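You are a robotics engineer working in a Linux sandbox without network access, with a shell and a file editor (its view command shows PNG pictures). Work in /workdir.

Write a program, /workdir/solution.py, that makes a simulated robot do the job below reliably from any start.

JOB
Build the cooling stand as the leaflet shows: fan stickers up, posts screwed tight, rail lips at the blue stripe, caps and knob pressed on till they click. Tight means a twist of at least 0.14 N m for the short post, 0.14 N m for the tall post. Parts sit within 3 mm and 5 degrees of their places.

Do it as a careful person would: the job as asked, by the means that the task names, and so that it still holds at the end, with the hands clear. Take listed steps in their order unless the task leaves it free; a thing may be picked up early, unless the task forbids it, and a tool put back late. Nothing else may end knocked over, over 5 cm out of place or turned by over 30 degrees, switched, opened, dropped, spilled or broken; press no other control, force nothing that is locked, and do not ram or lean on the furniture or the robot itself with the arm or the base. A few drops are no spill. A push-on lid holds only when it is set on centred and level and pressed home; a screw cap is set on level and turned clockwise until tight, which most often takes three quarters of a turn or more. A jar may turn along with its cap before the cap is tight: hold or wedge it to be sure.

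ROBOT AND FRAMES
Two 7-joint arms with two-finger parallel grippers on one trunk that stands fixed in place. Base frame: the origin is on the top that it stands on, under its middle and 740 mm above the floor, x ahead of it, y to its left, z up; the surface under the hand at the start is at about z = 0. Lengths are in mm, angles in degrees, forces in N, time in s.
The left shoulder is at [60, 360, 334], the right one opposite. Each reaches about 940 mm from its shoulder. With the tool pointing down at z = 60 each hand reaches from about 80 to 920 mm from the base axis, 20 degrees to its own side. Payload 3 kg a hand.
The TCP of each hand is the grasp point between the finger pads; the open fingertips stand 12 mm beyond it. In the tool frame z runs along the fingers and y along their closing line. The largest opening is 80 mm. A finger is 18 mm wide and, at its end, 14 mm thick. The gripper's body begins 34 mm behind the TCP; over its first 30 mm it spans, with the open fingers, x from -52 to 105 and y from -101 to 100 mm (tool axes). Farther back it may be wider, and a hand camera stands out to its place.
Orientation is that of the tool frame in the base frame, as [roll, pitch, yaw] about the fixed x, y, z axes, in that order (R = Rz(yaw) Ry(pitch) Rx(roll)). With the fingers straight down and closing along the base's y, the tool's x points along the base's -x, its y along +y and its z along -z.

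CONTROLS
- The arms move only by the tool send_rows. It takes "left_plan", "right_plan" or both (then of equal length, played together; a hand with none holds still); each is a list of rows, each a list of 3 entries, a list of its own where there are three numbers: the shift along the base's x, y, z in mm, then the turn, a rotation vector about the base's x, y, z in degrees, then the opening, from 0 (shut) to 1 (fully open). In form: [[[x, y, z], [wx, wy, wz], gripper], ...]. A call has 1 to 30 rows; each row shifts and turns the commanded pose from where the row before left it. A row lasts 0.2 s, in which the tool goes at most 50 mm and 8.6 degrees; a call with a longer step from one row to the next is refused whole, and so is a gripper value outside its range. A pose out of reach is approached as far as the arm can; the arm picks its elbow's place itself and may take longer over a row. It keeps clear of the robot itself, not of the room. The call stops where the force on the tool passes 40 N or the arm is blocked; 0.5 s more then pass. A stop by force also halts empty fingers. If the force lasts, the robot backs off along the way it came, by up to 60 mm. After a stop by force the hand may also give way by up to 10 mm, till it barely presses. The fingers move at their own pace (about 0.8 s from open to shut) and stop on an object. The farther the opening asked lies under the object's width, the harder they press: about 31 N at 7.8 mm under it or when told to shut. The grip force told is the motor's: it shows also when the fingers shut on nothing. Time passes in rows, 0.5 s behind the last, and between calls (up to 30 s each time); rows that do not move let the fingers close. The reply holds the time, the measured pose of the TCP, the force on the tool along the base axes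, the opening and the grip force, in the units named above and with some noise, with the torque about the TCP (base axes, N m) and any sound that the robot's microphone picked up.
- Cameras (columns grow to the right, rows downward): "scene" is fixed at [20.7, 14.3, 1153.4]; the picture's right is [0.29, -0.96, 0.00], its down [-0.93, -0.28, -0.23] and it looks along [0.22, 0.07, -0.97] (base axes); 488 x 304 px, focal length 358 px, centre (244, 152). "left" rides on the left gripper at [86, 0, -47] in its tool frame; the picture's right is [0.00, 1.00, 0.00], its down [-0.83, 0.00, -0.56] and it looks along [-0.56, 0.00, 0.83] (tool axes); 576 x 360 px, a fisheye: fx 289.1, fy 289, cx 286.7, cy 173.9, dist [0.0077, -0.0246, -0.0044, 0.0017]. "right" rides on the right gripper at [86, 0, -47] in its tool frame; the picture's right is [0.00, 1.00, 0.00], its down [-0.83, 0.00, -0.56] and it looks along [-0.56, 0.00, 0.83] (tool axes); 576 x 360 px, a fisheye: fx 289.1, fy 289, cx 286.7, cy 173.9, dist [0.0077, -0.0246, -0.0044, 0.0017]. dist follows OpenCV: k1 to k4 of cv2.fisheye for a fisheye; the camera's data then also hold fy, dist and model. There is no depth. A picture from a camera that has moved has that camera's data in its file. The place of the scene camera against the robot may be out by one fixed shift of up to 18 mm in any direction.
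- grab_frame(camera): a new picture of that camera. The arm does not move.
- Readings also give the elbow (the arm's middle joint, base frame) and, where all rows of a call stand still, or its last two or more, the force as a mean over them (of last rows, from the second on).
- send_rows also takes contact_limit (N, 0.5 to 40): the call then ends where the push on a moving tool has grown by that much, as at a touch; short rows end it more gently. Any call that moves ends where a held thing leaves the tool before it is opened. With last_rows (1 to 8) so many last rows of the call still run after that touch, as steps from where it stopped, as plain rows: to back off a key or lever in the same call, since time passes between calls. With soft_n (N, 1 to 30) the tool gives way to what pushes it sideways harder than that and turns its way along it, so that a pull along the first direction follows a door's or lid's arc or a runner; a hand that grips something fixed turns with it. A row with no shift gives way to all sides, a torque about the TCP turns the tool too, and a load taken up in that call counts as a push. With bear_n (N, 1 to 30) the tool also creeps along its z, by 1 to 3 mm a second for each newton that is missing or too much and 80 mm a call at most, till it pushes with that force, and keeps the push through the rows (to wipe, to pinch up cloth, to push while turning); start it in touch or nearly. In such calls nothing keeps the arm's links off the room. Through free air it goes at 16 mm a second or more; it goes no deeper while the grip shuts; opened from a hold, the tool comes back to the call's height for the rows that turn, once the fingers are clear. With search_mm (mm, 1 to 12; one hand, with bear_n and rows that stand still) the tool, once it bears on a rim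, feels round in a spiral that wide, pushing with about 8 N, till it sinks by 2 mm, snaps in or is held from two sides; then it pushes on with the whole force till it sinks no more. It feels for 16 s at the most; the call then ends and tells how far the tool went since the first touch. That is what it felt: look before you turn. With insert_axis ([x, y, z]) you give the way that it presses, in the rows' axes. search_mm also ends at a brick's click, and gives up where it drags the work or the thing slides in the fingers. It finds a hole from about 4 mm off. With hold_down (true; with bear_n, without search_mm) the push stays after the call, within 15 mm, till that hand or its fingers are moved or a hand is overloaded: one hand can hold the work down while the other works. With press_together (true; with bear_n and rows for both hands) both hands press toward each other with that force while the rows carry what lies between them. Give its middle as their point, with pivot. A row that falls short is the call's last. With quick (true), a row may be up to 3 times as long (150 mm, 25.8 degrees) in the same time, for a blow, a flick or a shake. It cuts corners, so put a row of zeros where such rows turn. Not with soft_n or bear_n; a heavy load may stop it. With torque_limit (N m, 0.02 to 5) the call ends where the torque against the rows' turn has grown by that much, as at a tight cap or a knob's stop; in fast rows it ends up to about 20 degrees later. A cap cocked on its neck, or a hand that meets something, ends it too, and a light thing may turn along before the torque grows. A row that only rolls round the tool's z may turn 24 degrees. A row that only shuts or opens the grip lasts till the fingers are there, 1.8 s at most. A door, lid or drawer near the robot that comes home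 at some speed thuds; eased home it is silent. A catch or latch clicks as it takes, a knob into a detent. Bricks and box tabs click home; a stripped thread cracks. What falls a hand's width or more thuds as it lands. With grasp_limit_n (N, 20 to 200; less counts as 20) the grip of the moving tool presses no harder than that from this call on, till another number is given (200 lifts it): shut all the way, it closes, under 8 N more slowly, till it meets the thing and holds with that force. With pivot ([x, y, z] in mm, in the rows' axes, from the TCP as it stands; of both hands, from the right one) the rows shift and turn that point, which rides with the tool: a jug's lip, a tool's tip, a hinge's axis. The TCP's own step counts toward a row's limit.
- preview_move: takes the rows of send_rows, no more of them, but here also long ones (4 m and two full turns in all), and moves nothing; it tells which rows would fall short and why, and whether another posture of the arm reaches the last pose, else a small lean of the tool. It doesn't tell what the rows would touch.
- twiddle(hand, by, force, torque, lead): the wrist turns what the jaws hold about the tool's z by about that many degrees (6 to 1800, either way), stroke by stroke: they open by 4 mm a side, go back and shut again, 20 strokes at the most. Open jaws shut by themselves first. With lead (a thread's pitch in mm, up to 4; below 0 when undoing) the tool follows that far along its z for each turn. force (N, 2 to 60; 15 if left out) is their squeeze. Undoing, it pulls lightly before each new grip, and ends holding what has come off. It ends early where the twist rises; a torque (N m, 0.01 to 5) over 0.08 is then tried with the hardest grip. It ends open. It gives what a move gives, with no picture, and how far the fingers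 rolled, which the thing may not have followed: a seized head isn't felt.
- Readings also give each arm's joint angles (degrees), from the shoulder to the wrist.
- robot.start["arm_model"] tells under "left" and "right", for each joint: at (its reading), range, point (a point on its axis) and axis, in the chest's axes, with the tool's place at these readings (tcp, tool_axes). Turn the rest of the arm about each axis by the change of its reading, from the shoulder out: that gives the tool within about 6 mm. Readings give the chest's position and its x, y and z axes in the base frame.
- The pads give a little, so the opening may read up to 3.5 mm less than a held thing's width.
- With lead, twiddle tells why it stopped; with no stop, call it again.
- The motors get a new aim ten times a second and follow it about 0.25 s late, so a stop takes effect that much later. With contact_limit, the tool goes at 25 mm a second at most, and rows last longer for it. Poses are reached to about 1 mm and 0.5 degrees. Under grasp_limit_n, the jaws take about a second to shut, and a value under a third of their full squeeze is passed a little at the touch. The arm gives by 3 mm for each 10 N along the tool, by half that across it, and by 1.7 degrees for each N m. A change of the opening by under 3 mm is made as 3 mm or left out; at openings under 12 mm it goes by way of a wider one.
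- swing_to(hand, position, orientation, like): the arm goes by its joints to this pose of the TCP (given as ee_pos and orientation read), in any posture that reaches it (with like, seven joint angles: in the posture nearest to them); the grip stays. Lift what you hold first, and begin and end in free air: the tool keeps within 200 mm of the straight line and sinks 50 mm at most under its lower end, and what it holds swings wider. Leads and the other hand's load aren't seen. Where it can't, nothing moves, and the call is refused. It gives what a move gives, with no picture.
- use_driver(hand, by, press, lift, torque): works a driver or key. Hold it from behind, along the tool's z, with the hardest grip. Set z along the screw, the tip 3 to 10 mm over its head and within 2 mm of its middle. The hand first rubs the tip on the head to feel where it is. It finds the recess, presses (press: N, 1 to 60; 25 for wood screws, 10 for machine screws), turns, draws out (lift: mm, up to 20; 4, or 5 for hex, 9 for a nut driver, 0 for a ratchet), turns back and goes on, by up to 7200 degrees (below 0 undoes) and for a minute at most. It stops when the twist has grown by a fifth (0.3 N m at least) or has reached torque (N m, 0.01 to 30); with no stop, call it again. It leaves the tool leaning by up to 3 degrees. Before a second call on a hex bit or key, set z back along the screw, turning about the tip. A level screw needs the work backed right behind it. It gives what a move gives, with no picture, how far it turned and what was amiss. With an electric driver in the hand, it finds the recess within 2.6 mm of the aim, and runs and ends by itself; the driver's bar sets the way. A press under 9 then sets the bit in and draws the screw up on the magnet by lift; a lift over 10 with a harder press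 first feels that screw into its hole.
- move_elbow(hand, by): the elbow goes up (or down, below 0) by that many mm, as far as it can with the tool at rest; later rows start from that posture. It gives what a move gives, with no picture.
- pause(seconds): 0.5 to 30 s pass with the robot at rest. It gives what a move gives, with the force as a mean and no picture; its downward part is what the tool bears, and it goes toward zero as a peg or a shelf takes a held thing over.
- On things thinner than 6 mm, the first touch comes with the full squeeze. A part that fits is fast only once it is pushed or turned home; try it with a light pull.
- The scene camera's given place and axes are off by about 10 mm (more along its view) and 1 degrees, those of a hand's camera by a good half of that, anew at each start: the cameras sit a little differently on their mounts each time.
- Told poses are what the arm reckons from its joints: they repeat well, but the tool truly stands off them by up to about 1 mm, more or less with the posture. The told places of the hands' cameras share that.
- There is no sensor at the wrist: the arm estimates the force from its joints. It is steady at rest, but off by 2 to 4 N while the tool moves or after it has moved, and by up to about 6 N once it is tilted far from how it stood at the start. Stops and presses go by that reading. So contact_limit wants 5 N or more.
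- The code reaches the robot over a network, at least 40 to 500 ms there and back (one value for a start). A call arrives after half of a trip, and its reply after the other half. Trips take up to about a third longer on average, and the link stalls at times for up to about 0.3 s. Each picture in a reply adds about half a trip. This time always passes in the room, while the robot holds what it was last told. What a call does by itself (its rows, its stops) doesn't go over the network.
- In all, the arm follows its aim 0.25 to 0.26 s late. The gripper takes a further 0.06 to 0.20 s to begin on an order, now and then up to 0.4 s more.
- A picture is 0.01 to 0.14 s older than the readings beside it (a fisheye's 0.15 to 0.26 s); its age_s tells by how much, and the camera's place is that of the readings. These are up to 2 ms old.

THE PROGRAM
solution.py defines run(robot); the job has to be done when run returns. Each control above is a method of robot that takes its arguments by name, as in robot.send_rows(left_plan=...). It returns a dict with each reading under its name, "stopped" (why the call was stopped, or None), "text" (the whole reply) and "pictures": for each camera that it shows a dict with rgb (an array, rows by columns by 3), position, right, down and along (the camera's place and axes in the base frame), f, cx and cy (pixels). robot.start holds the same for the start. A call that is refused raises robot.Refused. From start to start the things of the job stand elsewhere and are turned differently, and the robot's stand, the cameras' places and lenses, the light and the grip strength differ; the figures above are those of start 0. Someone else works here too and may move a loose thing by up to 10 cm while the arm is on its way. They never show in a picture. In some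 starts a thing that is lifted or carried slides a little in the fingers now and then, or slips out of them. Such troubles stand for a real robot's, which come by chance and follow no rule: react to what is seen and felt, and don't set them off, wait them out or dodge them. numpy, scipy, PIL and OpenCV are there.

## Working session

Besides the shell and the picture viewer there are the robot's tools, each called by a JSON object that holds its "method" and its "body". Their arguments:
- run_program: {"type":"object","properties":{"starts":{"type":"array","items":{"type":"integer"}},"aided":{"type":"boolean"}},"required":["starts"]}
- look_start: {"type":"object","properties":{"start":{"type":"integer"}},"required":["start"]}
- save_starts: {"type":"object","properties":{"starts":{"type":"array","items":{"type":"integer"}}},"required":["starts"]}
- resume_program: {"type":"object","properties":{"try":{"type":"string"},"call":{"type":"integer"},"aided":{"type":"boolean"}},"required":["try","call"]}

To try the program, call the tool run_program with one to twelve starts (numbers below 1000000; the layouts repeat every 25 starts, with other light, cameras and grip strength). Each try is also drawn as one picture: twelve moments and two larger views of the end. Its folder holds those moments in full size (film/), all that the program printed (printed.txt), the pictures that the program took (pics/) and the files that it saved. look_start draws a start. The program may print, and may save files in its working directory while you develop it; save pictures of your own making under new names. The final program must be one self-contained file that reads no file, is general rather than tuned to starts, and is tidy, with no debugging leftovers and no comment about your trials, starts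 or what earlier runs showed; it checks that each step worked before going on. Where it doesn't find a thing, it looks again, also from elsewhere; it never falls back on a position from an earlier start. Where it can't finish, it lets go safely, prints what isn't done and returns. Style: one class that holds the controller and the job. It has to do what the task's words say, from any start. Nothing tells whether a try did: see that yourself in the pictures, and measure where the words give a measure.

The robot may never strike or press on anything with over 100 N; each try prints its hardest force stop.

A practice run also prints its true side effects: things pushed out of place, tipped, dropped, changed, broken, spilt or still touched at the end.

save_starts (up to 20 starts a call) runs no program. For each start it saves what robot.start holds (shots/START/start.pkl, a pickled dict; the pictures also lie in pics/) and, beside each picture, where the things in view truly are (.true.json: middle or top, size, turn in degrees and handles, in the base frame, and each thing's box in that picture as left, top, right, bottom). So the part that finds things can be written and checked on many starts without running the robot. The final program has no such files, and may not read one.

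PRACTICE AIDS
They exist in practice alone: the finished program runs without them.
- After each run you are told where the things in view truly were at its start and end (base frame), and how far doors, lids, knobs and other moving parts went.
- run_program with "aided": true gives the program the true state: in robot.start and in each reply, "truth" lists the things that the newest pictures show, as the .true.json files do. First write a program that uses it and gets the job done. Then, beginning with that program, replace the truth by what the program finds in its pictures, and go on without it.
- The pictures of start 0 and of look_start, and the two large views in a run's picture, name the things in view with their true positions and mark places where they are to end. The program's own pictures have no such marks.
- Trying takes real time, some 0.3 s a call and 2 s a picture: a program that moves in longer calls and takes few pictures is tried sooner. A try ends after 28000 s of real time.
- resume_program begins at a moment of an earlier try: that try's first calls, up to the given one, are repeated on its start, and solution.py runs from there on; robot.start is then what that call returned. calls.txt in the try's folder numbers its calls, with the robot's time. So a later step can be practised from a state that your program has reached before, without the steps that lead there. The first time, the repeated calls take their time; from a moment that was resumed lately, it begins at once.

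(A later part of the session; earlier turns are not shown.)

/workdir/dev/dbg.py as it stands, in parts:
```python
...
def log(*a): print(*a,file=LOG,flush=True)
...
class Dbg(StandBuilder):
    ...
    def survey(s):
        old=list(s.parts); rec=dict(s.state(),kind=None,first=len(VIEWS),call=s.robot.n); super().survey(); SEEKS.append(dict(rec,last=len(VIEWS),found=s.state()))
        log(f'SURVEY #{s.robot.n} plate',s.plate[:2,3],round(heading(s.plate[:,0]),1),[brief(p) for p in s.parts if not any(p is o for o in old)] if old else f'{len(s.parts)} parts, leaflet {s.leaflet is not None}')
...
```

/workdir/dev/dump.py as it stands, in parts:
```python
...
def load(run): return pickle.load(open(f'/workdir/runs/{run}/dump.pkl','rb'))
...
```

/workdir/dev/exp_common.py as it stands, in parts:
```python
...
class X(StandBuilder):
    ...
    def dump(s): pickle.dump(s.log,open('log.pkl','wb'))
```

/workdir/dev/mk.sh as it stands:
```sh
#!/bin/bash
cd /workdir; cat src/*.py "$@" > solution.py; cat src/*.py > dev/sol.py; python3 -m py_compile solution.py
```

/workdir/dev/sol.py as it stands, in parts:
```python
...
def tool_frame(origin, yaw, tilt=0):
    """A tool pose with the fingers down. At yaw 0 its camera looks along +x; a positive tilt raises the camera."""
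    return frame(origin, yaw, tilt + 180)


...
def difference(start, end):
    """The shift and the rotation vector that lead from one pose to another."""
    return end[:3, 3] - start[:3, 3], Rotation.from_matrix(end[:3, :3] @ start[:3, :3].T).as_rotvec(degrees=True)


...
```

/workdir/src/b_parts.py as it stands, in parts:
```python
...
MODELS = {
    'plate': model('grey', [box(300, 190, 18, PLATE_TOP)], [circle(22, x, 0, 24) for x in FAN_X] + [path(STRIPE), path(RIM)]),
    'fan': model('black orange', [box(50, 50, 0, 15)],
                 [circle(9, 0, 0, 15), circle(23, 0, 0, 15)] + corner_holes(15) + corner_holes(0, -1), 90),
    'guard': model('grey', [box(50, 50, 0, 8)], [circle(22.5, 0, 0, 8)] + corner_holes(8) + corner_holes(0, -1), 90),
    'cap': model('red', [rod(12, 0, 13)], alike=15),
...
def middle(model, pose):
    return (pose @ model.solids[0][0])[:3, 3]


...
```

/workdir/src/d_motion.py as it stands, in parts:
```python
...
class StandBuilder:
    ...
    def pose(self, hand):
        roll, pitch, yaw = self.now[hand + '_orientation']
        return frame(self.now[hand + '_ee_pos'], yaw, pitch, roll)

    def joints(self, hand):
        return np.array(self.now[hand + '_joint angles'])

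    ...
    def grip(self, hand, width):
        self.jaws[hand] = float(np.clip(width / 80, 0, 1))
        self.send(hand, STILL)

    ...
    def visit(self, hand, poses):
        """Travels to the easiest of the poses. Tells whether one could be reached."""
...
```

{"method": "run_program", "body": {"starts": [0,3,6,11,15,19,20,21,24]}}

```text
start 0: the program ran to its end; ended at 93 s after 58 calls; force stops 0; side effects: none; picture: runs/021_start0/film.png
truly, at the start (base frame, mm): cooler plate middle [222.0, 151.0, 27.0], turned -176.0 degrees; small fan middle [241.0, 335.0, 8.0], turned 141.0 degrees; fan guard middle [361.0, 360.0, 16.0], turned -89.0 degrees; small fan middle [281.0, 421.0, 8.0], turned 124.0 degrees; fan guard middle [362.0, 445.0, 16.0], turned -95.0 degrees; small fan middle [359.0, 669.0, 8.0], turned -126.0 degrees; fan guard middle [360.0, 532.0, 16.0], turned -82.0 degrees; lipped rail middle [449.0, 407.0, 14.0], turned -83.0 degrees; plain rail middle [481.0, -146.0, 7.0], turned -96.0 degrees; pin cap middle [279.0, -228.0, 7.0], turned -35.0 degrees; short post middle [400.0, -71.0, 13.0], turned -160.0 degrees; short post middle [294.0, -68.0, 13.0], turned 64.0 degrees; tall post middle [393.0, -242.0, 13.0], turned -56.0 degrees; tall post middle [340.0, -363.0, 13.0], turned -84.0 degrees; speed knob middle [407.0, 40.0, 8.0], turned 162.0 degrees; leaflet middle [633.0, 182.0, 133.0], turned -92.0 degrees
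truly, at the end (base frame, mm): cooler plate middle [222.0, 151.0, 27.0], turned -176.0 degrees; small fan middle [241.0, 335.0, 8.0], turned 141.0 degrees; fan guard middle [361.0, 360.0, 16.0], turned -89.0 degrees; small fan middle [281.0, 421.0, 8.0], turned 124.0 degrees; fan guard middle [362.0, 445.0, 16.0], turned -95.0 degrees; small fan middle [359.0, 669.0, 8.0], turned -126.0 degrees; fan guard middle [360.0, 532.0, 16.0], turned -82.0 degrees; lipped rail middle [449.0, 407.0, 14.0], turned -83.0 degrees; plain rail middle [481.0, -146.0, 7.0], turned -96.0 degrees; pin cap middle [170.0, -33.0, 7.0], turned 117.0 degrees; pin cap middle [157.0, -84.0, 7.0], turned -49.0 degrees; pin cap middle [235.0, -114.0, 7.0], turned 127.0 degrees; pin cap middle [192.0, -67.0, 7.0], turned -108.0 degrees; pin cap middle [218.0, -219.0, 7.0], turned 76.0 degrees; pin cap middle [279.0, -228.0, 7.0], turned -35.0 degrees; short post middle [400.0, -71.0, 13.0], turned -160.0 degrees

start 3: the program ran to its end; ended at 97 s after 63 calls; force stops 0; side effects: none; picture: runs/021_start3/film.png
truly, at the start (base frame, mm): cooler plate middle [297.0, 13.0, 27.0], turned -86.0 degrees; small fan middle [111.0, 140.0, 8.0], turned -91.0 degrees; fan guard middle [360.0, 220.0, 16.0], turned -90.0 degrees; small fan middle [239.0, 269.0, 8.0], turned -4.0 degrees; fan guard middle [362.0, 316.0, 16.0], turned -91.0 degrees; small fan middle [270.0, 449.0, 8.0], turned -28.0 degrees; fan guard middle [360.0, 390.0, 16.0], turned -90.0 degrees; lipped rail middle [467.0, 330.0, 14.0], turned -93.0 degrees; plain rail middle [475.0, -251.0, 7.0], turned -88.0 degrees; pin cap middle [330.0, -252.0, 7.0], turned 115.0 degrees; pin cap middle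 [188.0, -384.0, 7.0], turned 113.0 degrees; short post middle [270.0, -201.0, 13.0], turned -36.0 degrees; short post middle [312.0, -333.0, 13.0], turned -127.0 degrees; tall post middle [249.0, -396.0, 13.0], turned 89.0 degrees; tall post middle [368.0, -450.0, 13.0], turned -95.0 degrees; speed knob middle [421.0, -174.0, 8.0], turned 28.0 degrees
truly, at the end (base frame, mm): cooler plate middle [297.0, 13.0, 27.0], turned -86.0 degrees; small fan middle [111.0, 140.0, 8.0], turned -91.0 degrees; fan guard middle [360.0, 220.0, 16.0], turned -90.0 degrees; small fan middle [239.0, 269.0, 8.0], turned -4.0 degrees; fan guard middle [362.0, 316.0, 16.0], turned -91.0 degrees; small fan middle [270.0, 449.0, 8.0], turned -28.0 degrees; fan guard middle [360.0, 390.0, 16.0], turned -90.0 degrees; lipped rail middle [467.0, 330.0, 14.0], turned -93.0 degrees; plain rail middle [475.0, -251.0, 7.0], turned -88.0 degrees; pin cap middle [55.0, -60.0, 7.0], turned -117.0 degrees; pin cap middle [135.0, -196.0, 7.0], turned -80.0 degrees; pin cap middle [152.0, -261.0, 7.0], turned -25.0 degrees; pin cap middle [330.0, -252.0, 7.0], turned 115.0 degrees; pin cap middle [188.0, -384.0, 7.0], turned 113.0 degrees; pin cap middle [141.0, -439.0, 7.0], turned -133.0 degrees; short post middle [270.0, -201.0, 13.0], turned -36.0 degrees

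start 6: the program ran to its end; ended at 102 s after 62 calls; force stops 0; side effects: none; picture: runs/021_start6/film.png
truly, at the start (base frame, mm): cooler plate middle [278.0, 45.0, 27.0], turned -91.0 degrees; small fan middle [177.0, 258.0, 8.0], turned 102.0 degrees; fan guard middle [367.0, 264.0, 16.0], turned -89.0 degrees; small fan middle [184.0, 339.0, 8.0], turned -2.0 degrees; fan guard middle [358.0, 357.0, 16.0], turned -96.0 degrees; small fan middle [293.0, 514.0, 8.0], turned 153.0 degrees; fan guard middle [360.0, 440.0, 16.0], turned -90.0 degrees; lipped rail middle [501.0, 373.0, 14.0], turned 123.0 degrees; plain rail middle [486.0, -260.0, 7.0], turned -91.0 degrees; pin cap middle [266.0, -155.0, 7.0], turned -40.0 degrees; pin cap middle [337.0, -239.0, 7.0], turned -27.0 degrees; pin cap middle [344.0, -153.0, 7.0], turned -63.0 degrees; pin cap middle [285.0, -355.0, 7.0], turned -137.0 degrees; short post middle [444.0, -207.0, 13.0], turned -91.0 degrees; short post middle [413.0, -267.0, 13.0], turned 173.0 degrees; tall post middle [357.0, -347.0, 13.0], turned 146.0 degrees
truly, at the end (base frame, mm): cooler plate middle [278.0, 45.0, 27.0], turned -91.0 degrees; small fan middle [177.0, 258.0, 8.0], turned 102.0 degrees; fan guard middle [367.0, 264.0, 16.0], turned -89.0 degrees; small fan middle [184.0, 339.0, 8.0], turned -2.0 degrees; fan guard middle [358.0, 357.0, 16.0], turned -96.0 degrees; small fan middle [293.0, 514.0, 8.0], turned 153.0 degrees; fan guard middle [360.0, 440.0, 16.0], turned -90.0 degrees; lipped rail middle [501.0, 373.0, 14.0], turned 123.0 degrees; plain rail middle [486.0, -260.0, 7.0], turned -91.0 degrees; pin cap middle [266.0, -155.0, 7.0], turned -40.0 degrees; pin cap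 middle [337.0, -239.0, 7.0], turned -27.0 degrees; pin cap middle [165.0, -163.0, 7.0], turned 36.0 degrees; pin cap middle [344.0, -153.0, 7.0], turned -63.0 degrees; pin cap middle [285.0, -355.0, 7.0], turned -137.0 degrees; pin cap middle [182.0, -344.0, 7.0], turned -161.0 degrees; short post middle [444.0, -207.0, 13.0], turned -91.0 degrees

start 11: the program ran to its end; ended at 100 s after 64 calls; force stops 0; side effects: none; picture: runs/021_start11/film.png
truly, at the start (base frame, mm): cooler plate middle [308.0, -146.0, 27.0], turned -93.0 degrees; small fan middle [75.0, -76.0, 8.0], turned -75.0 degrees; fan guard middle [360.0, 70.0, 16.0], turned -90.0 degrees; small fan middle [94.0, 114.0, 8.0], turned 163.0 degrees; fan guard middle [365.0, 170.0, 16.0], turned -89.0 degrees; small fan middle [168.0, 270.0, 8.0], turned 161.0 degrees; fan guard middle [360.0, 240.0, 16.0], turned -90.0 degrees; lipped rail middle [466.0, 183.0, 14.0], turned -90.0 degrees; plain rail middle [439.0, -477.0, 7.0], turned -95.0 degrees; pin cap middle [150.0, -301.0, 7.0], turned -143.0 degrees; pin cap middle [364.0, -361.0, 7.0], turned -115.0 degrees; pin cap middle [289.0, -405.0, 7.0], turned -21.0 degrees; pin cap middle [361.0, -406.0, 7.0], turned -54.0 degrees; pin cap middle [212.0, -506.0, 7.0], turned -41.0 degrees; pin cap middle [353.0, -645.0, 7.0], turned -11.0 degrees; short post middle [302.0, -356.0, 26.0], turned -113.0 degrees
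truly, at the end (base frame, mm): cooler plate middle [308.0, -146.0, 27.0], turned -93.0 degrees; small fan middle [75.0, -76.0, 8.0], turned -75.0 degrees; fan guard middle [360.0, 70.0, 16.0], turned -90.0 degrees; small fan middle [94.0, 114.0, 8.0], turned 163.0 degrees; fan guard middle [365.0, 170.0, 16.0], turned -89.0 degrees; small fan middle [168.0, 270.0, 8.0], turned 161.0 degrees; fan guard middle [360.0, 240.0, 16.0], turned -90.0 degrees; lipped rail middle [466.0, 183.0, 14.0], turned -90.0 degrees; plain rail middle [439.0, -477.0, 7.0], turned -95.0 degrees; pin cap middle [150.0, -301.0, 7.0], turned -143.0 degrees; pin cap middle [364.0, -361.0, 7.0], turned -115.0 degrees; pin cap middle [289.0, -405.0, 7.0], turned -21.0 degrees; pin cap middle [361.0, -406.0, 7.0], turned -54.0 degrees; pin cap middle [212.0, -506.0, 7.0], turned -41.0 degrees; pin cap middle [353.0, -645.0, 7.0], turned -11.0 degrees; short post middle [302.0, -356.0, 26.0], turned -113.0 degrees

start 15: the program ran to its end; ended at 89 s after 65 calls; force stops 0; side effects: none; picture: runs/021_start15/film.png
truly, at the start (base frame, mm): cooler plate middle [237.0, -85.0, 27.0], turned -3.0 degrees; small fan middle [321.0, 70.0, 8.0], turned -62.0 degrees; fan guard middle [363.0, 167.0, 16.0], turned -94.0 degrees; small fan middle [84.0, 120.0, 8.0], turned 180.0 degrees; fan guard middle [366.0, 252.0, 16.0], turned -91.0 degrees; small fan middle [99.0, 232.0, 8.0], turned -155.0 degrees; fan guard middle [363.0, 339.0, 16.0], turned -86.0 degrees; lipped rail middle [448.0, 164.0, 14.0], turned -93.0 degrees; plain rail middle [455.0, -346.0, 7.0], turned -92.0 degrees; pin cap middle [188.0, -230.0, 7.0], turned -114.0 degrees; pin cap middle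 [205.0, -310.0, 7.0], turned 49.0 degrees; pin cap middle [263.0, -264.0, 7.0], turned -75.0 degrees; pin cap middle [277.0, -331.0, 7.0], turned -170.0 degrees; pin cap middle [298.0, -506.0, 7.0], turned -165.0 degrees; pin cap middle [193.0, -556.0, 7.0], turned 171.0 degrees; short post middle [372.0, -238.0, 13.0], turned 77.0 degrees
truly, at the end (base frame, mm): cooler plate middle [237.0, -85.0, 27.0], turned -3.0 degrees; small fan middle [321.0, 70.0, 8.0], turned -62.0 degrees; fan guard middle [363.0, 167.0, 16.0], turned -94.0 degrees; small fan middle [84.0, 120.0, 8.0], turned 180.0 degrees; fan guard middle [366.0, 252.0, 16.0], turned -91.0 degrees; small fan middle [99.0, 232.0, 8.0], turned -155.0 degrees; fan guard middle [363.0, 339.0, 16.0], turned -86.0 degrees; lipped rail middle [448.0, 164.0, 14.0], turned -93.0 degrees; plain rail middle [455.0, -346.0, 7.0], turned -92.0 degrees; pin cap middle [188.0, -230.0, 7.0], turned -114.0 degrees; pin cap middle [205.0, -310.0, 7.0], turned 49.0 degrees; pin cap middle [263.0, -264.0, 7.0], turned -75.0 degrees; pin cap middle [277.0, -331.0, 7.0], turned -170.0 degrees; pin cap middle [298.0, -506.0, 7.0], turned -165.0 degrees; pin cap middle [193.0, -556.0, 7.0], turned 171.0 degrees; short post middle [372.0, -238.0, 13.0], turned 77.0 degrees

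start 19: the program ran to its end; ended at 102 s after 62 calls; force stops 0; side effects: none; picture: runs/021_start19/film.png
truly, at the start (base frame, mm): cooler plate middle [247.0, 88.0, 27.0], turned -17.0 degrees; small fan middle [230.0, 291.0, 8.0], turned 161.0 degrees; fan guard middle [360.0, 270.0, 16.0], turned -90.0 degrees; small fan middle [282.0, 417.0, 8.0], turned -52.0 degrees; fan guard middle [360.0, 355.0, 16.0], turned -90.0 degrees; small fan middle [167.0, 504.0, 8.0], turned 24.0 degrees; fan guard middle [360.0, 440.0, 16.0], turned -90.0 degrees; lipped rail middle [495.0, 442.0, 14.0], turned 88.0 degrees; plain rail middle [454.0, -297.0, 7.0], turned -92.0 degrees; pin cap middle [349.0, -111.0, 7.0], turned 16.0 degrees; pin cap middle [197.0, -169.0, 7.0], turned 176.0 degrees; pin cap middle [188.0, -238.0, 7.0], turned 21.0 degrees; pin cap middle [196.0, -274.0, 7.0], turned -136.0 degrees; short post middle [374.0, -179.0, 26.0], turned -103.0 degrees; short post middle [314.0, -235.0, 13.0], turned 113.0 degrees; tall post middle [381.0, -331.0, 13.0], turned 119.0 degrees
truly, at the end (base frame, mm): cooler plate middle [247.0, 88.0, 27.0], turned -17.0 degrees; small fan middle [230.0, 291.0, 8.0], turned 161.0 degrees; fan guard middle [360.0, 270.0, 16.0], turned -90.0 degrees; small fan middle [282.0, 417.0, 8.0], turned -52.0 degrees; fan guard middle [360.0, 355.0, 16.0], turned -90.0 degrees; small fan middle [167.0, 504.0, 8.0], turned 24.0 degrees; fan guard middle [360.0, 440.0, 16.0], turned -90.0 degrees; lipped rail middle [495.0, 442.0, 14.0], turned 88.0 degrees; plain rail middle [454.0, -297.0, 7.0], turned -92.0 degrees; pin cap middle [349.0, -111.0, 7.0], turned 16.0 degrees; pin cap middle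 [197.0, -169.0, 7.0], turned 176.0 degrees; pin cap middle [137.0, -132.0, 7.0], turned -50.0 degrees; pin cap middle [188.0, -238.0, 7.0], turned 21.0 degrees; pin cap middle [196.0, -274.0, 7.0], turned -136.0 degrees; short post middle [374.0, -179.0, 26.0], turned -103.0 degrees; short post middle [314.0, -235.0, 13.0], turned 113.0 degrees

start 20: the program ran to its end; ended at 108 s after 64 calls; force stops 0; side effects: none; picture: runs/021_start20/film.png
truly, at the start (base frame, mm): cooler plate middle [292.0, -39.0, 27.0], turned 2.0 degrees; small fan middle [183.0, 187.0, 8.0], turned 13.0 degrees; fan guard middle [360.0, 220.0, 16.0], turned -90.0 degrees; small fan middle [211.0, 294.0, 8.0], turned -112.0 degrees; fan guard middle [359.0, 286.0, 16.0], turned -91.0 degrees; small fan middle [188.0, 387.0, 8.0], turned -132.0 degrees; fan guard middle [362.0, 377.0, 16.0], turned -91.0 degrees; lipped rail middle [437.0, 293.0, 14.0], turned -92.0 degrees; plain rail middle [404.0, -359.0, 7.0], turned 89.0 degrees; pin cap middle [293.0, -245.0, 7.0], turned 174.0 degrees; pin cap middle [311.0, -276.0, 7.0], turned -26.0 degrees; pin cap middle [302.0, -202.0, 7.0], turned -142.0 degrees; pin cap middle [308.0, -166.0, 7.0], turned -42.0 degrees; pin cap middle [172.0, -363.0, 7.0], turned 15.0 degrees; pin cap middle [200.0, -432.0, 7.0], turned 143.0 degrees; short post middle [351.0, -222.0, 26.0], turned -105.0 degrees
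truly, at the end (base frame, mm): cooler plate middle [292.0, -39.0, 27.0], turned 2.0 degrees; small fan middle [183.0, 187.0, 8.0], turned 13.0 degrees; fan guard middle [360.0, 220.0, 16.0], turned -90.0 degrees; small fan middle [211.0, 294.0, 8.0], turned -112.0 degrees; fan guard middle [359.0, 286.0, 16.0], turned -91.0 degrees; small fan middle [188.0, 387.0, 8.0], turned -132.0 degrees; fan guard middle [362.0, 377.0, 16.0], turned -91.0 degrees; lipped rail middle [437.0, 293.0, 14.0], turned -92.0 degrees; plain rail middle [404.0, -359.0, 7.0], turned 89.0 degrees; pin cap middle [293.0, -245.0, 7.0], turned 174.0 degrees; pin cap middle [311.0, -276.0, 7.0], turned -26.0 degrees; pin cap middle [302.0, -202.0, 7.0], turned -142.0 degrees; pin cap middle [308.0, -166.0, 7.0], turned -42.0 degrees; pin cap middle [172.0, -363.0, 7.0], turned 15.0 degrees; pin cap middle [200.0, -432.0, 7.0], turned 143.0 degrees; short post middle [351.0, -222.0, 26.0], turned -105.0 degrees

start 21: the program ran to its end; ended at 108 s after 62 calls; force stops 0; side effects: none; picture: runs/021_start21/film.png
truly, at the start (base frame, mm): cooler plate middle [262.0, -27.0, 27.0], turned 12.0 degrees; small fan middle [177.0, 140.0, 8.0], turned 89.0 degrees; fan guard middle [363.0, 160.0, 16.0], turned -82.0 degrees; small fan middle [153.0, 257.0, 8.0], turned 175.0 degrees; fan guard middle [357.0, 273.0, 16.0], turned -89.0 degrees; small fan middle [283.0, 329.0, 8.0], turned 63.0 degrees; fan guard middle [360.0, 340.0, 16.0], turned -90.0 degrees; lipped rail middle [462.0, 258.0, 14.0], turned -91.0 degrees; plain rail middle [495.0, -397.0, 7.0], turned -75.0 degrees; pin cap middle [362.0, -189.0, 7.0], turned 39.0 degrees; pin cap middle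 [188.0, -187.0, 7.0], turned -38.0 degrees; pin cap middle [324.0, -334.0, 7.0], turned 58.0 degrees; pin cap middle [253.0, -293.0, 7.0], turned 78.0 degrees; pin cap middle [255.0, -425.0, 7.0], turned 107.0 degrees; pin cap middle [87.0, -493.0, 7.0], turned 70.0 degrees; short post middle [206.0, -264.0, 13.0], turned -121.0 degrees
truly, at the end (base frame, mm): cooler plate middle [262.0, -27.0, 27.0], turned 12.0 degrees; small fan middle [177.0, 140.0, 8.0], turned 89.0 degrees; fan guard middle [363.0, 160.0, 16.0], turned -82.0 degrees; small fan middle [153.0, 257.0, 8.0], turned 175.0 degrees; fan guard middle [357.0, 273.0, 16.0], turned -89.0 degrees; small fan middle [283.0, 329.0, 8.0], turned 63.0 degrees; fan guard middle [360.0, 340.0, 16.0], turned -90.0 degrees; lipped rail middle [462.0, 258.0, 14.0], turned -91.0 degrees; plain rail middle [495.0, -397.0, 7.0], turned -75.0 degrees; pin cap middle [362.0, -189.0, 7.0], turned 39.0 degrees; pin cap middle [188.0, -187.0, 7.0], turned -38.0 degrees; pin cap middle [324.0, -334.0, 7.0], turned 58.0 degrees; pin cap middle [253.0, -293.0, 7.0], turned 78.0 degrees; pin cap middle [255.0, -425.0, 7.0], turned 107.0 degrees; short post middle [206.0, -264.0, 13.0], turned -121.0 degrees; short post middle [398.0, -397.0, 13.0], turned -110.0 degrees

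start 24: the program ran to its end; ended at 91 s after 62 calls; force stops 0; side effects: none; picture: runs/021_start24/film.png
truly, at the start (base frame, mm): cooler plate middle [275.0, 120.0, 27.0], turned -95.0 degrees; small fan middle [289.0, 355.0, 8.0], turned -87.0 degrees; fan guard middle [360.0, 320.0, 16.0], turned -90.0 degrees; small fan middle [185.0, 378.0, 8.0], turned 168.0 degrees; fan guard middle [366.0, 394.0, 16.0], turned -91.0 degrees; small fan middle [234.0, 466.0, 8.0], turned -20.0 degrees; fan guard middle [367.0, 490.0, 16.0], turned -91.0 degrees; lipped rail middle [457.0, 416.0, 14.0], turned -103.0 degrees; plain rail middle [475.0, -212.0, 7.0], turned -90.0 degrees; pin cap middle [287.0, -86.0, 7.0], turned -98.0 degrees; pin cap middle [293.0, -159.0, 7.0], turned -177.0 degrees; pin cap middle [346.0, -136.0, 7.0], turned -55.0 degrees; short post middle [393.0, -215.0, 13.0], turned -126.0 degrees; short post middle [173.0, -254.0, 13.0], turned 48.0 degrees; tall post middle [404.0, -304.0, 13.0], turned -147.0 degrees; tall post middle [310.0, -363.0, 13.0], turned 97.0 degrees
truly, at the end (base frame, mm): cooler plate middle [275.0, 120.0, 27.0], turned -95.0 degrees; small fan middle [289.0, 355.0, 8.0], turned -87.0 degrees; fan guard middle [360.0, 320.0, 16.0], turned -90.0 degrees; small fan middle [185.0, 378.0, 8.0], turned 168.0 degrees; fan guard middle [366.0, 394.0, 16.0], turned -91.0 degrees; small fan middle [234.0, 466.0, 8.0], turned -20.0 degrees; fan guard middle [367.0, 490.0, 16.0], turned -91.0 degrees; lipped rail middle [457.0, 416.0, 14.0], turned -103.0 degrees; plain rail middle [475.0, -212.0, 7.0], turned -90.0 degrees; pin cap middle [287.0, -86.0, 7.0], turned -98.0 degrees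; pin cap middle [346.0, -136.0, 7.0], turned -55.0 degrees; pin cap middle [104.0, -138.0, 7.0], turned 117.0 degrees; pin cap middle [228.0, -266.0, 7.0], turned 143.0 degrees; pin cap middle [161.0, -322.0, 7.0], turned -119.0 degrees; short post middle [393.0, -215.0, 13.0], turned -126.0 degrees; short post middle [173.0, -254.0, 13.0], turned 48.0 degrees
```

```bash
cd /workdir && cat > dev/layouts2.py <<'E'
from dump import *
import glob,os
out={}
for f in sorted(glob.glob('/workdir/runs/0[12][901]_start*/dump.pkl')):
    run=f.split('/')[3]
    if run[:3] not in ('019','020','021'): continue
    D=load(run); n=int(run[9:]); S=[s for s in D['seeks'] if s['kind'] is None and 'found' in s]
    S=next((s for s in S if len(s['found']['parts'])==19),S[0]); out[n]=dict(S['found'],start=D['start'])
pickle.dump(out,open('/workdir/dev/layouts2.pkl','wb'))
for n in sorted(out):
    s=out[n]; hard=[]
    for k,P,_ in s['parts']:
        c=middle(MODELS[k],P)
        for nm,b in (('R',(60,-360)),('L',(60,360)),('M',(0,0))):
            r=norm(c[:2]-b)
            if r<(145 if nm!='M' else 125): hard.append(f'{k}{c[:2].round().astype(int).tolist()}{nm}{r:.0f}')
    print(n,len(s['parts']),'edge',s['edges'][0],'leaf',None if s['leaflet'] is None else s['leaflet'][:2,3].round(),*hard)
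E
python3 dev/layouts2.py
```

```text
0 19 edge -580.0 leaf [538. 184.]
1 19 edge -678.0 leaf [486. -36.] fan[158, 264]L137 cap[71, -90]M115 cap[145, -267]R126
2 19 edge -540 leaf [480. 240.]
3 19 edge -728.0 leaf [540.   2.] cap[55, -60]M82 cap[152, -261]R135 cap[188, -385]R131 cap[141, -440]R114
4 19 edge -580.0 leaf [536. 194.] cap[118, 16]M119
5 19 edge -678.0 leaf [490.  76.] fan[104, 470]L119 cap[99, -234]R132
6 19 edge -678.0 leaf [522. -30.] fan[184, 339]L125 cap[181, -344]R122
7 19 edge -580.0 leaf [526. 178.] fan[181, 388]L124 cap[163, -344]R104
8 19 edge -728.0 leaf [504. 106.] fan[174, 276]L142 cap[174, -399]R120
9 19 edge -678.0 leaf [472. 124.]
10 19 edge -678.0 leaf [456. -68.] fan[191, 346]L132 cap[78, -226]R135
11 19 edge -878.0 leaf [ 488. -190.] fan[167, 270]L140 fan[75, -76]M106 cap[151, -301]R108
12 19 edge -580.0 leaf [526. 156.] cap[108, 33]M113
13 19 edge -678.0 leaf [518. 128.] cap[72, -231]R129
14 19 edge -580.0 leaf [544. 184.] fan[155, 462]L140
15 19 edge -780.0 leaf [ 514. -142.] fan[100, 231]L135
16 19 edge -776.0 leaf [ 520. -158.]
17 19 edge -776.0 leaf [482. -26.] fan[170, 292]L130 cap[172, -299]R127
18 19 edge -728.0 leaf [516. -30.]
19 19 edge -678.0 leaf [512.  44.] cap[99, -258]R109
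20 19 edge -728.0 leaf [ 524. -124.] fan[188, 387]L131 cap[172, -363]R112
21 19 edge -778.0 leaf [520. -20.] fan[153, 257]L139 cap[87, -494]R137
22 19 edge -630.0 leaf [500.  76.] cap[180, -306]R131
23 19 edge -580.0 leaf [482. 210.] fan[187, 312]L136 cap[81, -26]M85
24 19 edge -630.0 leaf [518.  16.] fan[186, 377]L127 cap[161, -322]R108
```

```bash
cd /workdir
cat > dev/exp_probe.py <<'E'
import re
class Prober(Dbg):
    def build(s):
        s.survey(); out=[]; mine={-146:('right',(9,-45)),-85:('right',(69,33)),-39:('left',(9,69,-45))}
        h,azs=mine[min(mine,key=lambda y:abs(y-s.plate[1,3]))]; s.grip(h,22)
        for az in azs:
            u=np.array([np.cos(np.radians(az)),np.sin(np.radians(az)),0])
            for rel in (0,-30,30,-60,60,-90,90):
                for flip,tilts in ((180,(30,45,55,62,70,80)),(0,(-30,-45))):
                    for mid,r0 in ((np.mean(tilts),215),(tilts[0],230),(tilts[0],260)):
                        T0=tool_frame(np.r_[60,-360,120]+r0*u,az+flip+rel,mid)
                        if s.visit(h,[T0]): break
                    else: log('NOVISIT',h,az,rel,flip); continue
                    for t in tilts:
                        z=np.interp(t,(-45,-32,0,45,52,60,70,80),(33.5,17.3,14,17,18.5,24,34,44))
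                        T=tool_frame(np.r_[60,-360,z]+170*u,az+flip+rel,t); d,w=difference(s.pose(h),T)
                        r=s.robot.preview_move(**{h+'_plan':[[d.tolist(),w.tolist(),.275]]+[[(-3*u).tolist(),[0,0,0],.275]]*29})
                        m=re.search(r'\(row (\d+): ([^;]*); short by ([\d.]+)',r['text'])
                        out.append((h,az,rel,t,170-3*(int(m[1])-1) if m else 0,m and m[2],m and float(m[3]),s.joints(h),r['text']))
        pickle.dump(out,open('probe.pkl','wb'))
BUILDER=Prober
E
bash dev/mk.sh dev/dbg.py dev/exp_probe.py
```

```text
(no output)
```

{"method": "run_program", "body": {"starts": [11,15,20]}}

```text
start 11: the program ran to its end; ended at 240 s after 154 calls; force stops 0; side effects: none; picture: runs/022_start11/film.png
truly, at the start (base frame, mm): cooler plate middle [308.0, -146.0, 27.0], turned -93.0 degrees; small fan middle [75.0, -76.0, 8.0], turned -75.0 degrees; fan guard middle [360.0, 70.0, 16.0], turned -90.0 degrees; small fan middle [94.0, 114.0, 8.0], turned 163.0 degrees; fan guard middle [365.0, 170.0, 16.0], turned -89.0 degrees; small fan middle [168.0, 270.0, 8.0], turned 161.0 degrees; fan guard middle [360.0, 240.0, 16.0], turned -90.0 degrees; lipped rail middle [466.0, 183.0, 14.0], turned -90.0 degrees; plain rail middle [439.0, -477.0, 7.0], turned -95.0 degrees; pin cap middle [150.0, -301.0, 7.0], turned -143.0 degrees; pin cap middle [364.0, -361.0, 7.0], turned -115.0 degrees; pin cap middle [289.0, -405.0, 7.0], turned -21.0 degrees; pin cap middle [361.0, -406.0, 7.0], turned -54.0 degrees; pin cap middle [212.0, -506.0, 7.0], turned -41.0 degrees; pin cap middle [353.0, -645.0, 7.0], turned -11.0 degrees; short post middle [302.0, -356.0, 26.0], turned -113.0 degrees
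truly, at the end (base frame, mm): cooler plate middle [308.0, -146.0, 27.0], turned -93.0 degrees; small fan middle [75.0, -76.0, 8.0], turned -75.0 degrees; fan guard middle [360.0, 70.0, 16.0], turned -90.0 degrees; small fan middle [94.0, 114.0, 8.0], turned 163.0 degrees; fan guard middle [365.0, 170.0, 16.0], turned -89.0 degrees; small fan middle [168.0, 270.0, 8.0], turned 161.0 degrees; fan guard middle [360.0, 240.0, 16.0], turned -90.0 degrees; lipped rail middle [466.0, 183.0, 14.0], turned -90.0 degrees; plain rail middle [439.0, -477.0, 7.0], turned -95.0 degrees; pin cap middle [150.0, -301.0, 7.0], turned -143.0 degrees; pin cap middle [364.0, -361.0, 7.0], turned -115.0 degrees; pin cap middle [289.0, -405.0, 7.0], turned -21.0 degrees; pin cap middle [361.0, -406.0, 7.0], turned -54.0 degrees; pin cap middle [212.0, -506.0, 7.0], turned -41.0 degrees; pin cap middle [353.0, -645.0, 7.0], turned -11.0 degrees; short post middle [302.0, -356.0, 26.0], turned -113.0 degrees

start 15: the program ran to its end; ended at 242 s after 163 calls; force stops 0; side effects: none; picture: runs/022_start15/film.png
truly, at the start (base frame, mm): cooler plate middle [237.0, -85.0, 27.0], turned -3.0 degrees; small fan middle [321.0, 70.0, 8.0], turned -62.0 degrees; fan guard middle [363.0, 167.0, 16.0], turned -94.0 degrees; small fan middle [84.0, 120.0, 8.0], turned 180.0 degrees; fan guard middle [366.0, 252.0, 16.0], turned -91.0 degrees; small fan middle [99.0, 232.0, 8.0], turned -155.0 degrees; fan guard middle [363.0, 339.0, 16.0], turned -86.0 degrees; lipped rail middle [448.0, 164.0, 14.0], turned -93.0 degrees; plain rail middle [455.0, -346.0, 7.0], turned -92.0 degrees; pin cap middle [188.0, -230.0, 7.0], turned -114.0 degrees; pin cap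 middle [205.0, -310.0, 7.0], turned 49.0 degrees; pin cap middle [263.0, -264.0, 7.0], turned -75.0 degrees; pin cap middle [277.0, -331.0, 7.0], turned -170.0 degrees; pin cap middle [298.0, -506.0, 7.0], turned -165.0 degrees; pin cap middle [193.0, -556.0, 7.0], turned 171.0 degrees; short post middle [372.0, -238.0, 13.0], turned 77.0 degrees
truly, at the end (base frame, mm): cooler plate middle [237.0, -85.0, 27.0], turned -3.0 degrees; small fan middle [321.0, 70.0, 8.0], turned -62.0 degrees; fan guard middle [363.0, 167.0, 16.0], turned -94.0 degrees; small fan middle [84.0, 120.0, 8.0], turned 180.0 degrees; fan guard middle [366.0, 252.0, 16.0], turned -91.0 degrees; small fan middle [99.0, 232.0, 8.0], turned -155.0 degrees; fan guard middle [363.0, 339.0, 16.0], turned -86.0 degrees; lipped rail middle [448.0, 164.0, 14.0], turned -93.0 degrees; plain rail middle [455.0, -346.0, 7.0], turned -92.0 degrees; pin cap middle [188.0, -230.0, 7.0], turned -114.0 degrees; pin cap middle [205.0, -310.0, 7.0], turned 49.0 degrees; pin cap middle [263.0, -264.0, 7.0], turned -75.0 degrees; pin cap middle [277.0, -331.0, 7.0], turned -170.0 degrees; short post middle [372.0, -238.0, 13.0], turned 77.0 degrees; short post middle [382.0, -349.0, 13.0], turned 111.0 degrees; tall post middle [300.0, -380.0, 13.0], turned -12.0 degrees

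start 20: the program ran to its end; ended at 259 s after 180 calls; force stops 0; side effects: none; picture: runs/022_start20/film.png
truly, at the start (base frame, mm): cooler plate middle [292.0, -39.0, 27.0], turned 2.0 degrees; small fan middle [183.0, 187.0, 8.0], turned 13.0 degrees; fan guard middle [360.0, 220.0, 16.0], turned -90.0 degrees; small fan middle [211.0, 294.0, 8.0], turned -112.0 degrees; fan guard middle [359.0, 286.0, 16.0], turned -91.0 degrees; small fan middle [188.0, 387.0, 8.0], turned -132.0 degrees; fan guard middle [362.0, 377.0, 16.0], turned -91.0 degrees; lipped rail middle [437.0, 293.0, 14.0], turned -92.0 degrees; plain rail middle [404.0, -359.0, 7.0], turned 89.0 degrees; pin cap middle [293.0, -245.0, 7.0], turned 174.0 degrees; pin cap middle [311.0, -276.0, 7.0], turned -26.0 degrees; pin cap middle [302.0, -202.0, 7.0], turned -142.0 degrees; pin cap middle [308.0, -166.0, 7.0], turned -42.0 degrees; pin cap middle [172.0, -363.0, 7.0], turned 15.0 degrees; pin cap middle [200.0, -432.0, 7.0], turned 143.0 degrees; short post middle [351.0, -222.0, 26.0], turned -105.0 degrees
truly, at the end (base frame, mm): cooler plate middle [292.0, -39.0, 27.0], turned 2.0 degrees; small fan middle [183.0, 187.0, 8.0], turned 13.0 degrees; fan guard middle [360.0, 220.0, 16.0], turned -90.0 degrees; small fan middle [211.0, 294.0, 8.0], turned -112.0 degrees; fan guard middle [359.0, 286.0, 16.0], turned -91.0 degrees; small fan middle [188.0, 387.0, 8.0], turned -132.0 degrees; fan guard middle [362.0, 377.0, 16.0], turned -91.0 degrees; lipped rail middle [437.0, 293.0, 14.0], turned -92.0 degrees; plain rail middle [404.0, -359.0, 7.0], turned 89.0 degrees; pin cap middle [293.0, -245.0, 7.0], turned 174.0 degrees; pin cap middle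 [311.0, -276.0, 7.0], turned -26.0 degrees; pin cap middle [302.0, -202.0, 7.0], turned -142.0 degrees; pin cap middle [308.0, -166.0, 7.0], turned -42.0 degrees; short post middle [351.0, -222.0, 26.0], turned -105.0 degrees; short post middle [251.0, -330.0, 13.0], turned 169.0 degrees; tall post middle [337.0, -380.0, 13.0], turned 69.0 degrees
```

```bash
cd /workdir && python3 - <<'E'
import pickle,collections
for n in (11,15,20):
    O=pickle.load(open(f'runs/022_start{n}/probe.pkl','rb')); T=collections.defaultdict(list); why={}
    for h,az,rel,t,r,m,short,q,text in O:
        why.setdefault(m,chr(97+len(why))); T[h[0],az,rel].append(f'{t}:{r + (short or 0):.0f}{why[m]}')
    for k,v in T.items(): print(k,' '.join(v))
    print(why)
print(O[3][-1])
E
```

```text
('r', 9, -60) 30:256a 45:259a 55:260a 62:257a 70:253a 80:247a -30:265a -45:250a
('r', 9, 60) 30:259a 45:260a 55:260a 62:257a 70:252a 80:247a -30:254a -45:247a
('r', 9, 90) 30:250b 45:216a 55:213a 62:211a 70:207a 80:202a -30:250b -45:213a
('r', -45, -60) 30:249a 45:251a 55:251a 62:249a 70:245a 80:241a -30:268a -45:243a
('r', -45, 60) 30:245a 45:248a 55:248a 62:246a 70:243a 80:237a -30:245a -45:239a
('r', -45, -90) 30:258a 45:210a 55:226a 62:224a 70:206a 80:199a -30:258a -45:212a
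('r', -45, 90) 30:249b 45:204a 55:199a 62:197a 70:193a 80:189a -30:250b -45:201a
{"the arm would meet the robot's body": 'a', 'joint 4 at its end (1 is at the shoulder)': 'b'}
('r', 69, -60) 30:246a 45:259a 55:255a 62:252a 70:255a 80:245a -30:260a -45:252a
('r', 69, 60) 30:261a 45:263a 55:263a 62:259a 70:255a 80:248a -30:256a -45:249a
('r', 69, -90) 30:250b 45:218a 55:216a 62:213a 70:209a 80:205a -30:250b -45:215a
('r', 69, 90) 30:249b 45:220a 55:217a 62:215a 70:212a 80:208a -30:250b -45:216a
('r', 33, -60) 30:258a 45:262a 55:261a 62:258a 70:254a 80:248a -30:264a -45:252a
('r', 33, 60) 30:261a 45:264a 55:263a 62:259a 70:255a 80:249a -30:255a -45:249a
('r', 33, -90) 30:250b 45:221a 55:219a 62:216a 70:213a 80:208a -30:249b -45:217a
('r', 33, 90) 30:251b 45:220a 55:218a 62:215a 70:211a 80:207a -30:250b -45:216a
{"the arm would meet the robot's body": 'a', 'joint 4 at its end (1 is at the shoulder)': 'b'}
('l', 9, 0) 30:278a 45:289a 55:291a 62:289a 70:285a 80:281a -30:278a -45:279a
('l', 9, -30) 30:236b 45:247b 55:249a 62:251a 70:253a 80:251a -30:244b -45:237a
('l', 9, 30) 30:272a 45:289a 55:291a 62:289a 70:287a 80:281a
('l', 9, -60) 30:259b 45:262b 55:261b 62:258b 70:254b 80:248b -30:253b -45:246b
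('l', 9, -90) 30:235b 45:234b 55:232b 62:228b 70:224b 80:223c -30:236b -45:227b
('l', 69, 30) 30:220b 45:239b 55:247b 62:244b 70:239b 80:238b -30:248a -45:240b
('l', 69, -60) 30:243b 45:247b 55:247b 62:246b 70:243b 80:240b
('l', 69, 60) 30:257b 45:260b 55:259b 62:257b 70:252b 80:246b -30:259b -45:252b
('l', 69, -90) 30:238b 45:235b 55:232b 62:228b 70:224b 80:226b -30:237b -45:236b
('l', 69, 90) 30:238b 45:236b 55:233b 62:229b 70:225b 80:219b -30:238b -45:230b
{'the arm would meet the other arm': 'a', "the arm would meet the robot's body": 'b', 'joint 6 at its end (1 is at the shoulder)': 'c'}
left hand would fall short: row 1, 2, 3, 4, 5, 6, 7, 8, 9, 10, 11, 12, 13, 14, 15, 16, 17, 18, 19, 20, 21, 22, 23, 24, 25, 26, 27, 28, 29, 30 (row 1: the arm would meet the other arm; short by 119.0 mm and 29.0 degrees; no clear posture reaches the last pose from here)
```

```bash
cd /workdir && sed -i 's/((180,(30,45,55,62,70,80)),(0,(-30,-45)))/((0,(30,45,55,62,70,80)),(180,(-30,-45)))/' dev/exp_probe.py && bash dev/mk.sh dev/dbg.py dev/exp_probe.py && cat > dev/t41.py <<'E'
import pickle,collections,sys,glob
for f in sorted(glob.glob(f'/workdir/runs/{sys.argv[1]}_*/probe.pkl')):
    O=pickle.load(open(f,'rb')); T=collections.defaultdict(list); why={}
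    for h,az,rel,t,r,m,short,q,text in O:
        why.setdefault(m,chr(97+len(why))); T[h[0],az,rel].append(f'{t}:{r + (short or 0):.0f}{why[m]}')
    for k,v in T.items(): print(k,' '.join(v))
    print(why)
E
```

```text
(no output)
```

{"method": "run_program", "body": {"starts": [11,20]}}

```text
start 11: the program ran to its end; ended at 284 s after 201 calls; force stops 0; side effects: none; picture: runs/023_start11/film.png
truly, at the start (base frame, mm): cooler plate middle [308.0, -146.0, 27.0], turned -93.0 degrees; small fan middle [75.0, -76.0, 8.0], turned -75.0 degrees; fan guard middle [360.0, 70.0, 16.0], turned -90.0 degrees; small fan middle [94.0, 114.0, 8.0], turned 163.0 degrees; fan guard middle [365.0, 170.0, 16.0], turned -89.0 degrees; small fan middle [168.0, 270.0, 8.0], turned 161.0 degrees; fan guard middle [360.0, 240.0, 16.0], turned -90.0 degrees; lipped rail middle [466.0, 183.0, 14.0], turned -90.0 degrees; plain rail middle [439.0, -477.0, 7.0], turned -95.0 degrees; pin cap middle [150.0, -301.0, 7.0], turned -143.0 degrees; pin cap middle [364.0, -361.0, 7.0], turned -115.0 degrees; pin cap middle [289.0, -405.0, 7.0], turned -21.0 degrees; pin cap middle [361.0, -406.0, 7.0], turned -54.0 degrees; pin cap middle [212.0, -506.0, 7.0], turned -41.0 degrees; pin cap middle [353.0, -645.0, 7.0], turned -11.0 degrees; short post middle [302.0, -356.0, 26.0], turned -113.0 degrees
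truly, at the end (base frame, mm): cooler plate middle [308.0, -146.0, 27.0], turned -93.0 degrees; small fan middle [75.0, -76.0, 8.0], turned -75.0 degrees; fan guard middle [360.0, 70.0, 16.0], turned -90.0 degrees; small fan middle [94.0, 114.0, 8.0], turned 163.0 degrees; fan guard middle [365.0, 170.0, 16.0], turned -89.0 degrees; small fan middle [168.0, 270.0, 8.0], turned 161.0 degrees; fan guard middle [360.0, 240.0, 16.0], turned -90.0 degrees; lipped rail middle [466.0, 183.0, 14.0], turned -90.0 degrees; plain rail middle [439.0, -477.0, 7.0], turned -95.0 degrees; pin cap middle [150.0, -301.0, 7.0], turned -143.0 degrees; pin cap middle [364.0, -361.0, 7.0], turned -115.0 degrees; pin cap middle [289.0, -405.0, 7.0], turned -21.0 degrees; pin cap middle [361.0, -406.0, 7.0], turned -54.0 degrees; pin cap middle [212.0, -506.0, 7.0], turned -41.0 degrees; pin cap middle [353.0, -645.0, 7.0], turned -11.0 degrees; short post middle [302.0, -356.0, 26.0], turned -113.0 degrees

start 20: the program ran to its end; ended at 293 s after 208 calls; force stops 0; side effects: none; picture: runs/023_start20/film.png
truly, at the start (base frame, mm): cooler plate middle [292.0, -39.0, 27.0], turned 2.0 degrees; small fan middle [183.0, 187.0, 8.0], turned 13.0 degrees; fan guard middle [360.0, 220.0, 16.0], turned -90.0 degrees; small fan middle [211.0, 294.0, 8.0], turned -112.0 degrees; fan guard middle [359.0, 286.0, 16.0], turned -91.0 degrees; small fan middle [188.0, 387.0, 8.0], turned -132.0 degrees; fan guard middle [362.0, 377.0, 16.0], turned -91.0 degrees; lipped rail middle [437.0, 293.0, 14.0], turned -92.0 degrees; plain rail middle [404.0, -359.0, 7.0], turned 89.0 degrees; pin cap middle [293.0, -245.0, 7.0], turned 174.0 degrees; pin cap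 middle [311.0, -276.0, 7.0], turned -26.0 degrees; pin cap middle [302.0, -202.0, 7.0], turned -142.0 degrees; pin cap middle [308.0, -166.0, 7.0], turned -42.0 degrees; pin cap middle [172.0, -363.0, 7.0], turned 15.0 degrees; pin cap middle [200.0, -432.0, 7.0], turned 143.0 degrees; short post middle [351.0, -222.0, 26.0], turned -105.0 degrees
truly, at the end (base frame, mm): cooler plate middle [292.0, -39.0, 27.0], turned 2.0 degrees; small fan middle [183.0, 187.0, 8.0], turned 13.0 degrees; fan guard middle [360.0, 220.0, 16.0], turned -90.0 degrees; small fan middle [211.0, 294.0, 8.0], turned -112.0 degrees; fan guard middle [359.0, 286.0, 16.0], turned -91.0 degrees; small fan middle [188.0, 387.0, 8.0], turned -132.0 degrees; fan guard middle [362.0, 377.0, 16.0], turned -91.0 degrees; lipped rail middle [437.0, 293.0, 14.0], turned -92.0 degrees; plain rail middle [404.0, -359.0, 7.0], turned 89.0 degrees; pin cap middle [293.0, -245.0, 7.0], turned 174.0 degrees; pin cap middle [311.0, -276.0, 7.0], turned -26.0 degrees; pin cap middle [302.0, -202.0, 7.0], turned -142.0 degrees; pin cap middle [308.0, -166.0, 7.0], turned -42.0 degrees; short post middle [351.0, -222.0, 26.0], turned -105.0 degrees; short post middle [251.0, -330.0, 13.0], turned 169.0 degrees; tall post middle [337.0, -380.0, 13.0], turned 69.0 degrees
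```

```bash
cd /workdir && python3 dev/t41.py 023
```

```text
('r', 9, 0) 30:163a 45:136a 55:118a 62:110a 70:118a 80:117a -30:148b -45:116a
('r', 9, -30) 30:160a 45:138a 55:122a 62:119a 70:127a 80:126a -30:135b -45:125a
('r', 9, 30) 30:158a 45:137a 55:122a 62:122a 70:128a 80:128a -30:157a -45:127a
('r', 9, -60) 30:164a 45:152a 55:144a 62:139a 70:133a 80:133a -30:163a -45:151a
('r', 9, 60) 30:170a 45:159a 55:152a 62:147a 70:143a 80:139a -30:226a -45:160a
('r', 9, -90) 30:249c 45:216a 55:213a 62:211a 70:206a 80:202a -30:250c -45:213a
('r', -45, 0) 30:156a 45:128a 55:110a 62:102a 70:110a 80:109a -30:147b -45:108c
('r', -45, -30) 30:153a 45:130a 55:114a 62:110a 70:118a 80:117a -30:135b -45:116a
('r', -45, 30) 30:155a 45:129a 55:114a 62:113a 70:120a 80:120a -30:157a -45:119a
('r', -45, -60) 30:155a 45:142a 55:134a 62:128a 70:125a 80:124a -30:153a -45:141a
('r', -45, 60) 30:164a 45:154a 55:147a 62:142a 70:138a 80:134a -30:226c -45:154a
('r', -45, -90) 30:251c 45:204a 55:201a 62:197a 70:193a 80:190a -30:250c -45:201a
('r', -45, 90) 30:257a 45:210a 55:226a 62:224a 70:206a 80:199a -30:257a -45:212a
{"the arm would meet the robot's body": 'a', 'joint 4, 7 at its end (1 is at the shoulder)': 'b', 'joint 4 at its end (1 is at the shoulder)': 'c'}
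('l', 9, 0) 30:163a 45:136a 55:119a 62:112a 70:118a 80:117a -30:127a -45:117a
('l', 9, -30) 30:160a 45:238b 55:260b 62:262b 70:263b 80:257b -30:131a -45:226b
('l', 9, 30) 30:157a 45:137a 55:122a 62:120a 70:128a 80:127a -30:130a -45:126a
('l', 9, 60) 30:170a 45:160a 55:153a 62:149a 70:144a 80:139a -30:170a -45:160a
('l', 9, 90) 30:235a 45:235a 55:232a 62:228a 70:224a 80:223c -30:236a -45:227a
('l', 69, 0) 30:164a 45:137a 55:119a 62:110a 70:118a 80:118a -30:128a -45:118a
('l', 69, -30) 30:159a 45:138a 55:123a 62:122a 70:129a 80:128a -30:133a -45:128a
('l', 69, 30) 30:161a 45:238c 55:252c 62:255c 70:254c 80:251c -30:132a -45:127a
('l', 69, -60) 30:170a 45:159a 55:151a 62:146a 70:142a 80:137a -30:171a -45:160a
('l', 69, 60) 30:167a 45:155a 55:209a 62:224a 70:231a 80:234a -30:166a -45:155a
('l', 69, -90) 30:238a 45:236a 55:233a 62:230a 70:225a 80:220a -30:238a -45:230a
('l', 69, 90) 30:237a 45:234a 55:232a 62:228a 70:224a 80:226a -30:237a -45:237a
{"the arm would meet the robot's body": 'a', 'the arm is stretched': 'b', 'joint 6 at its end (1 is at the shoulder)': 'c'}
```

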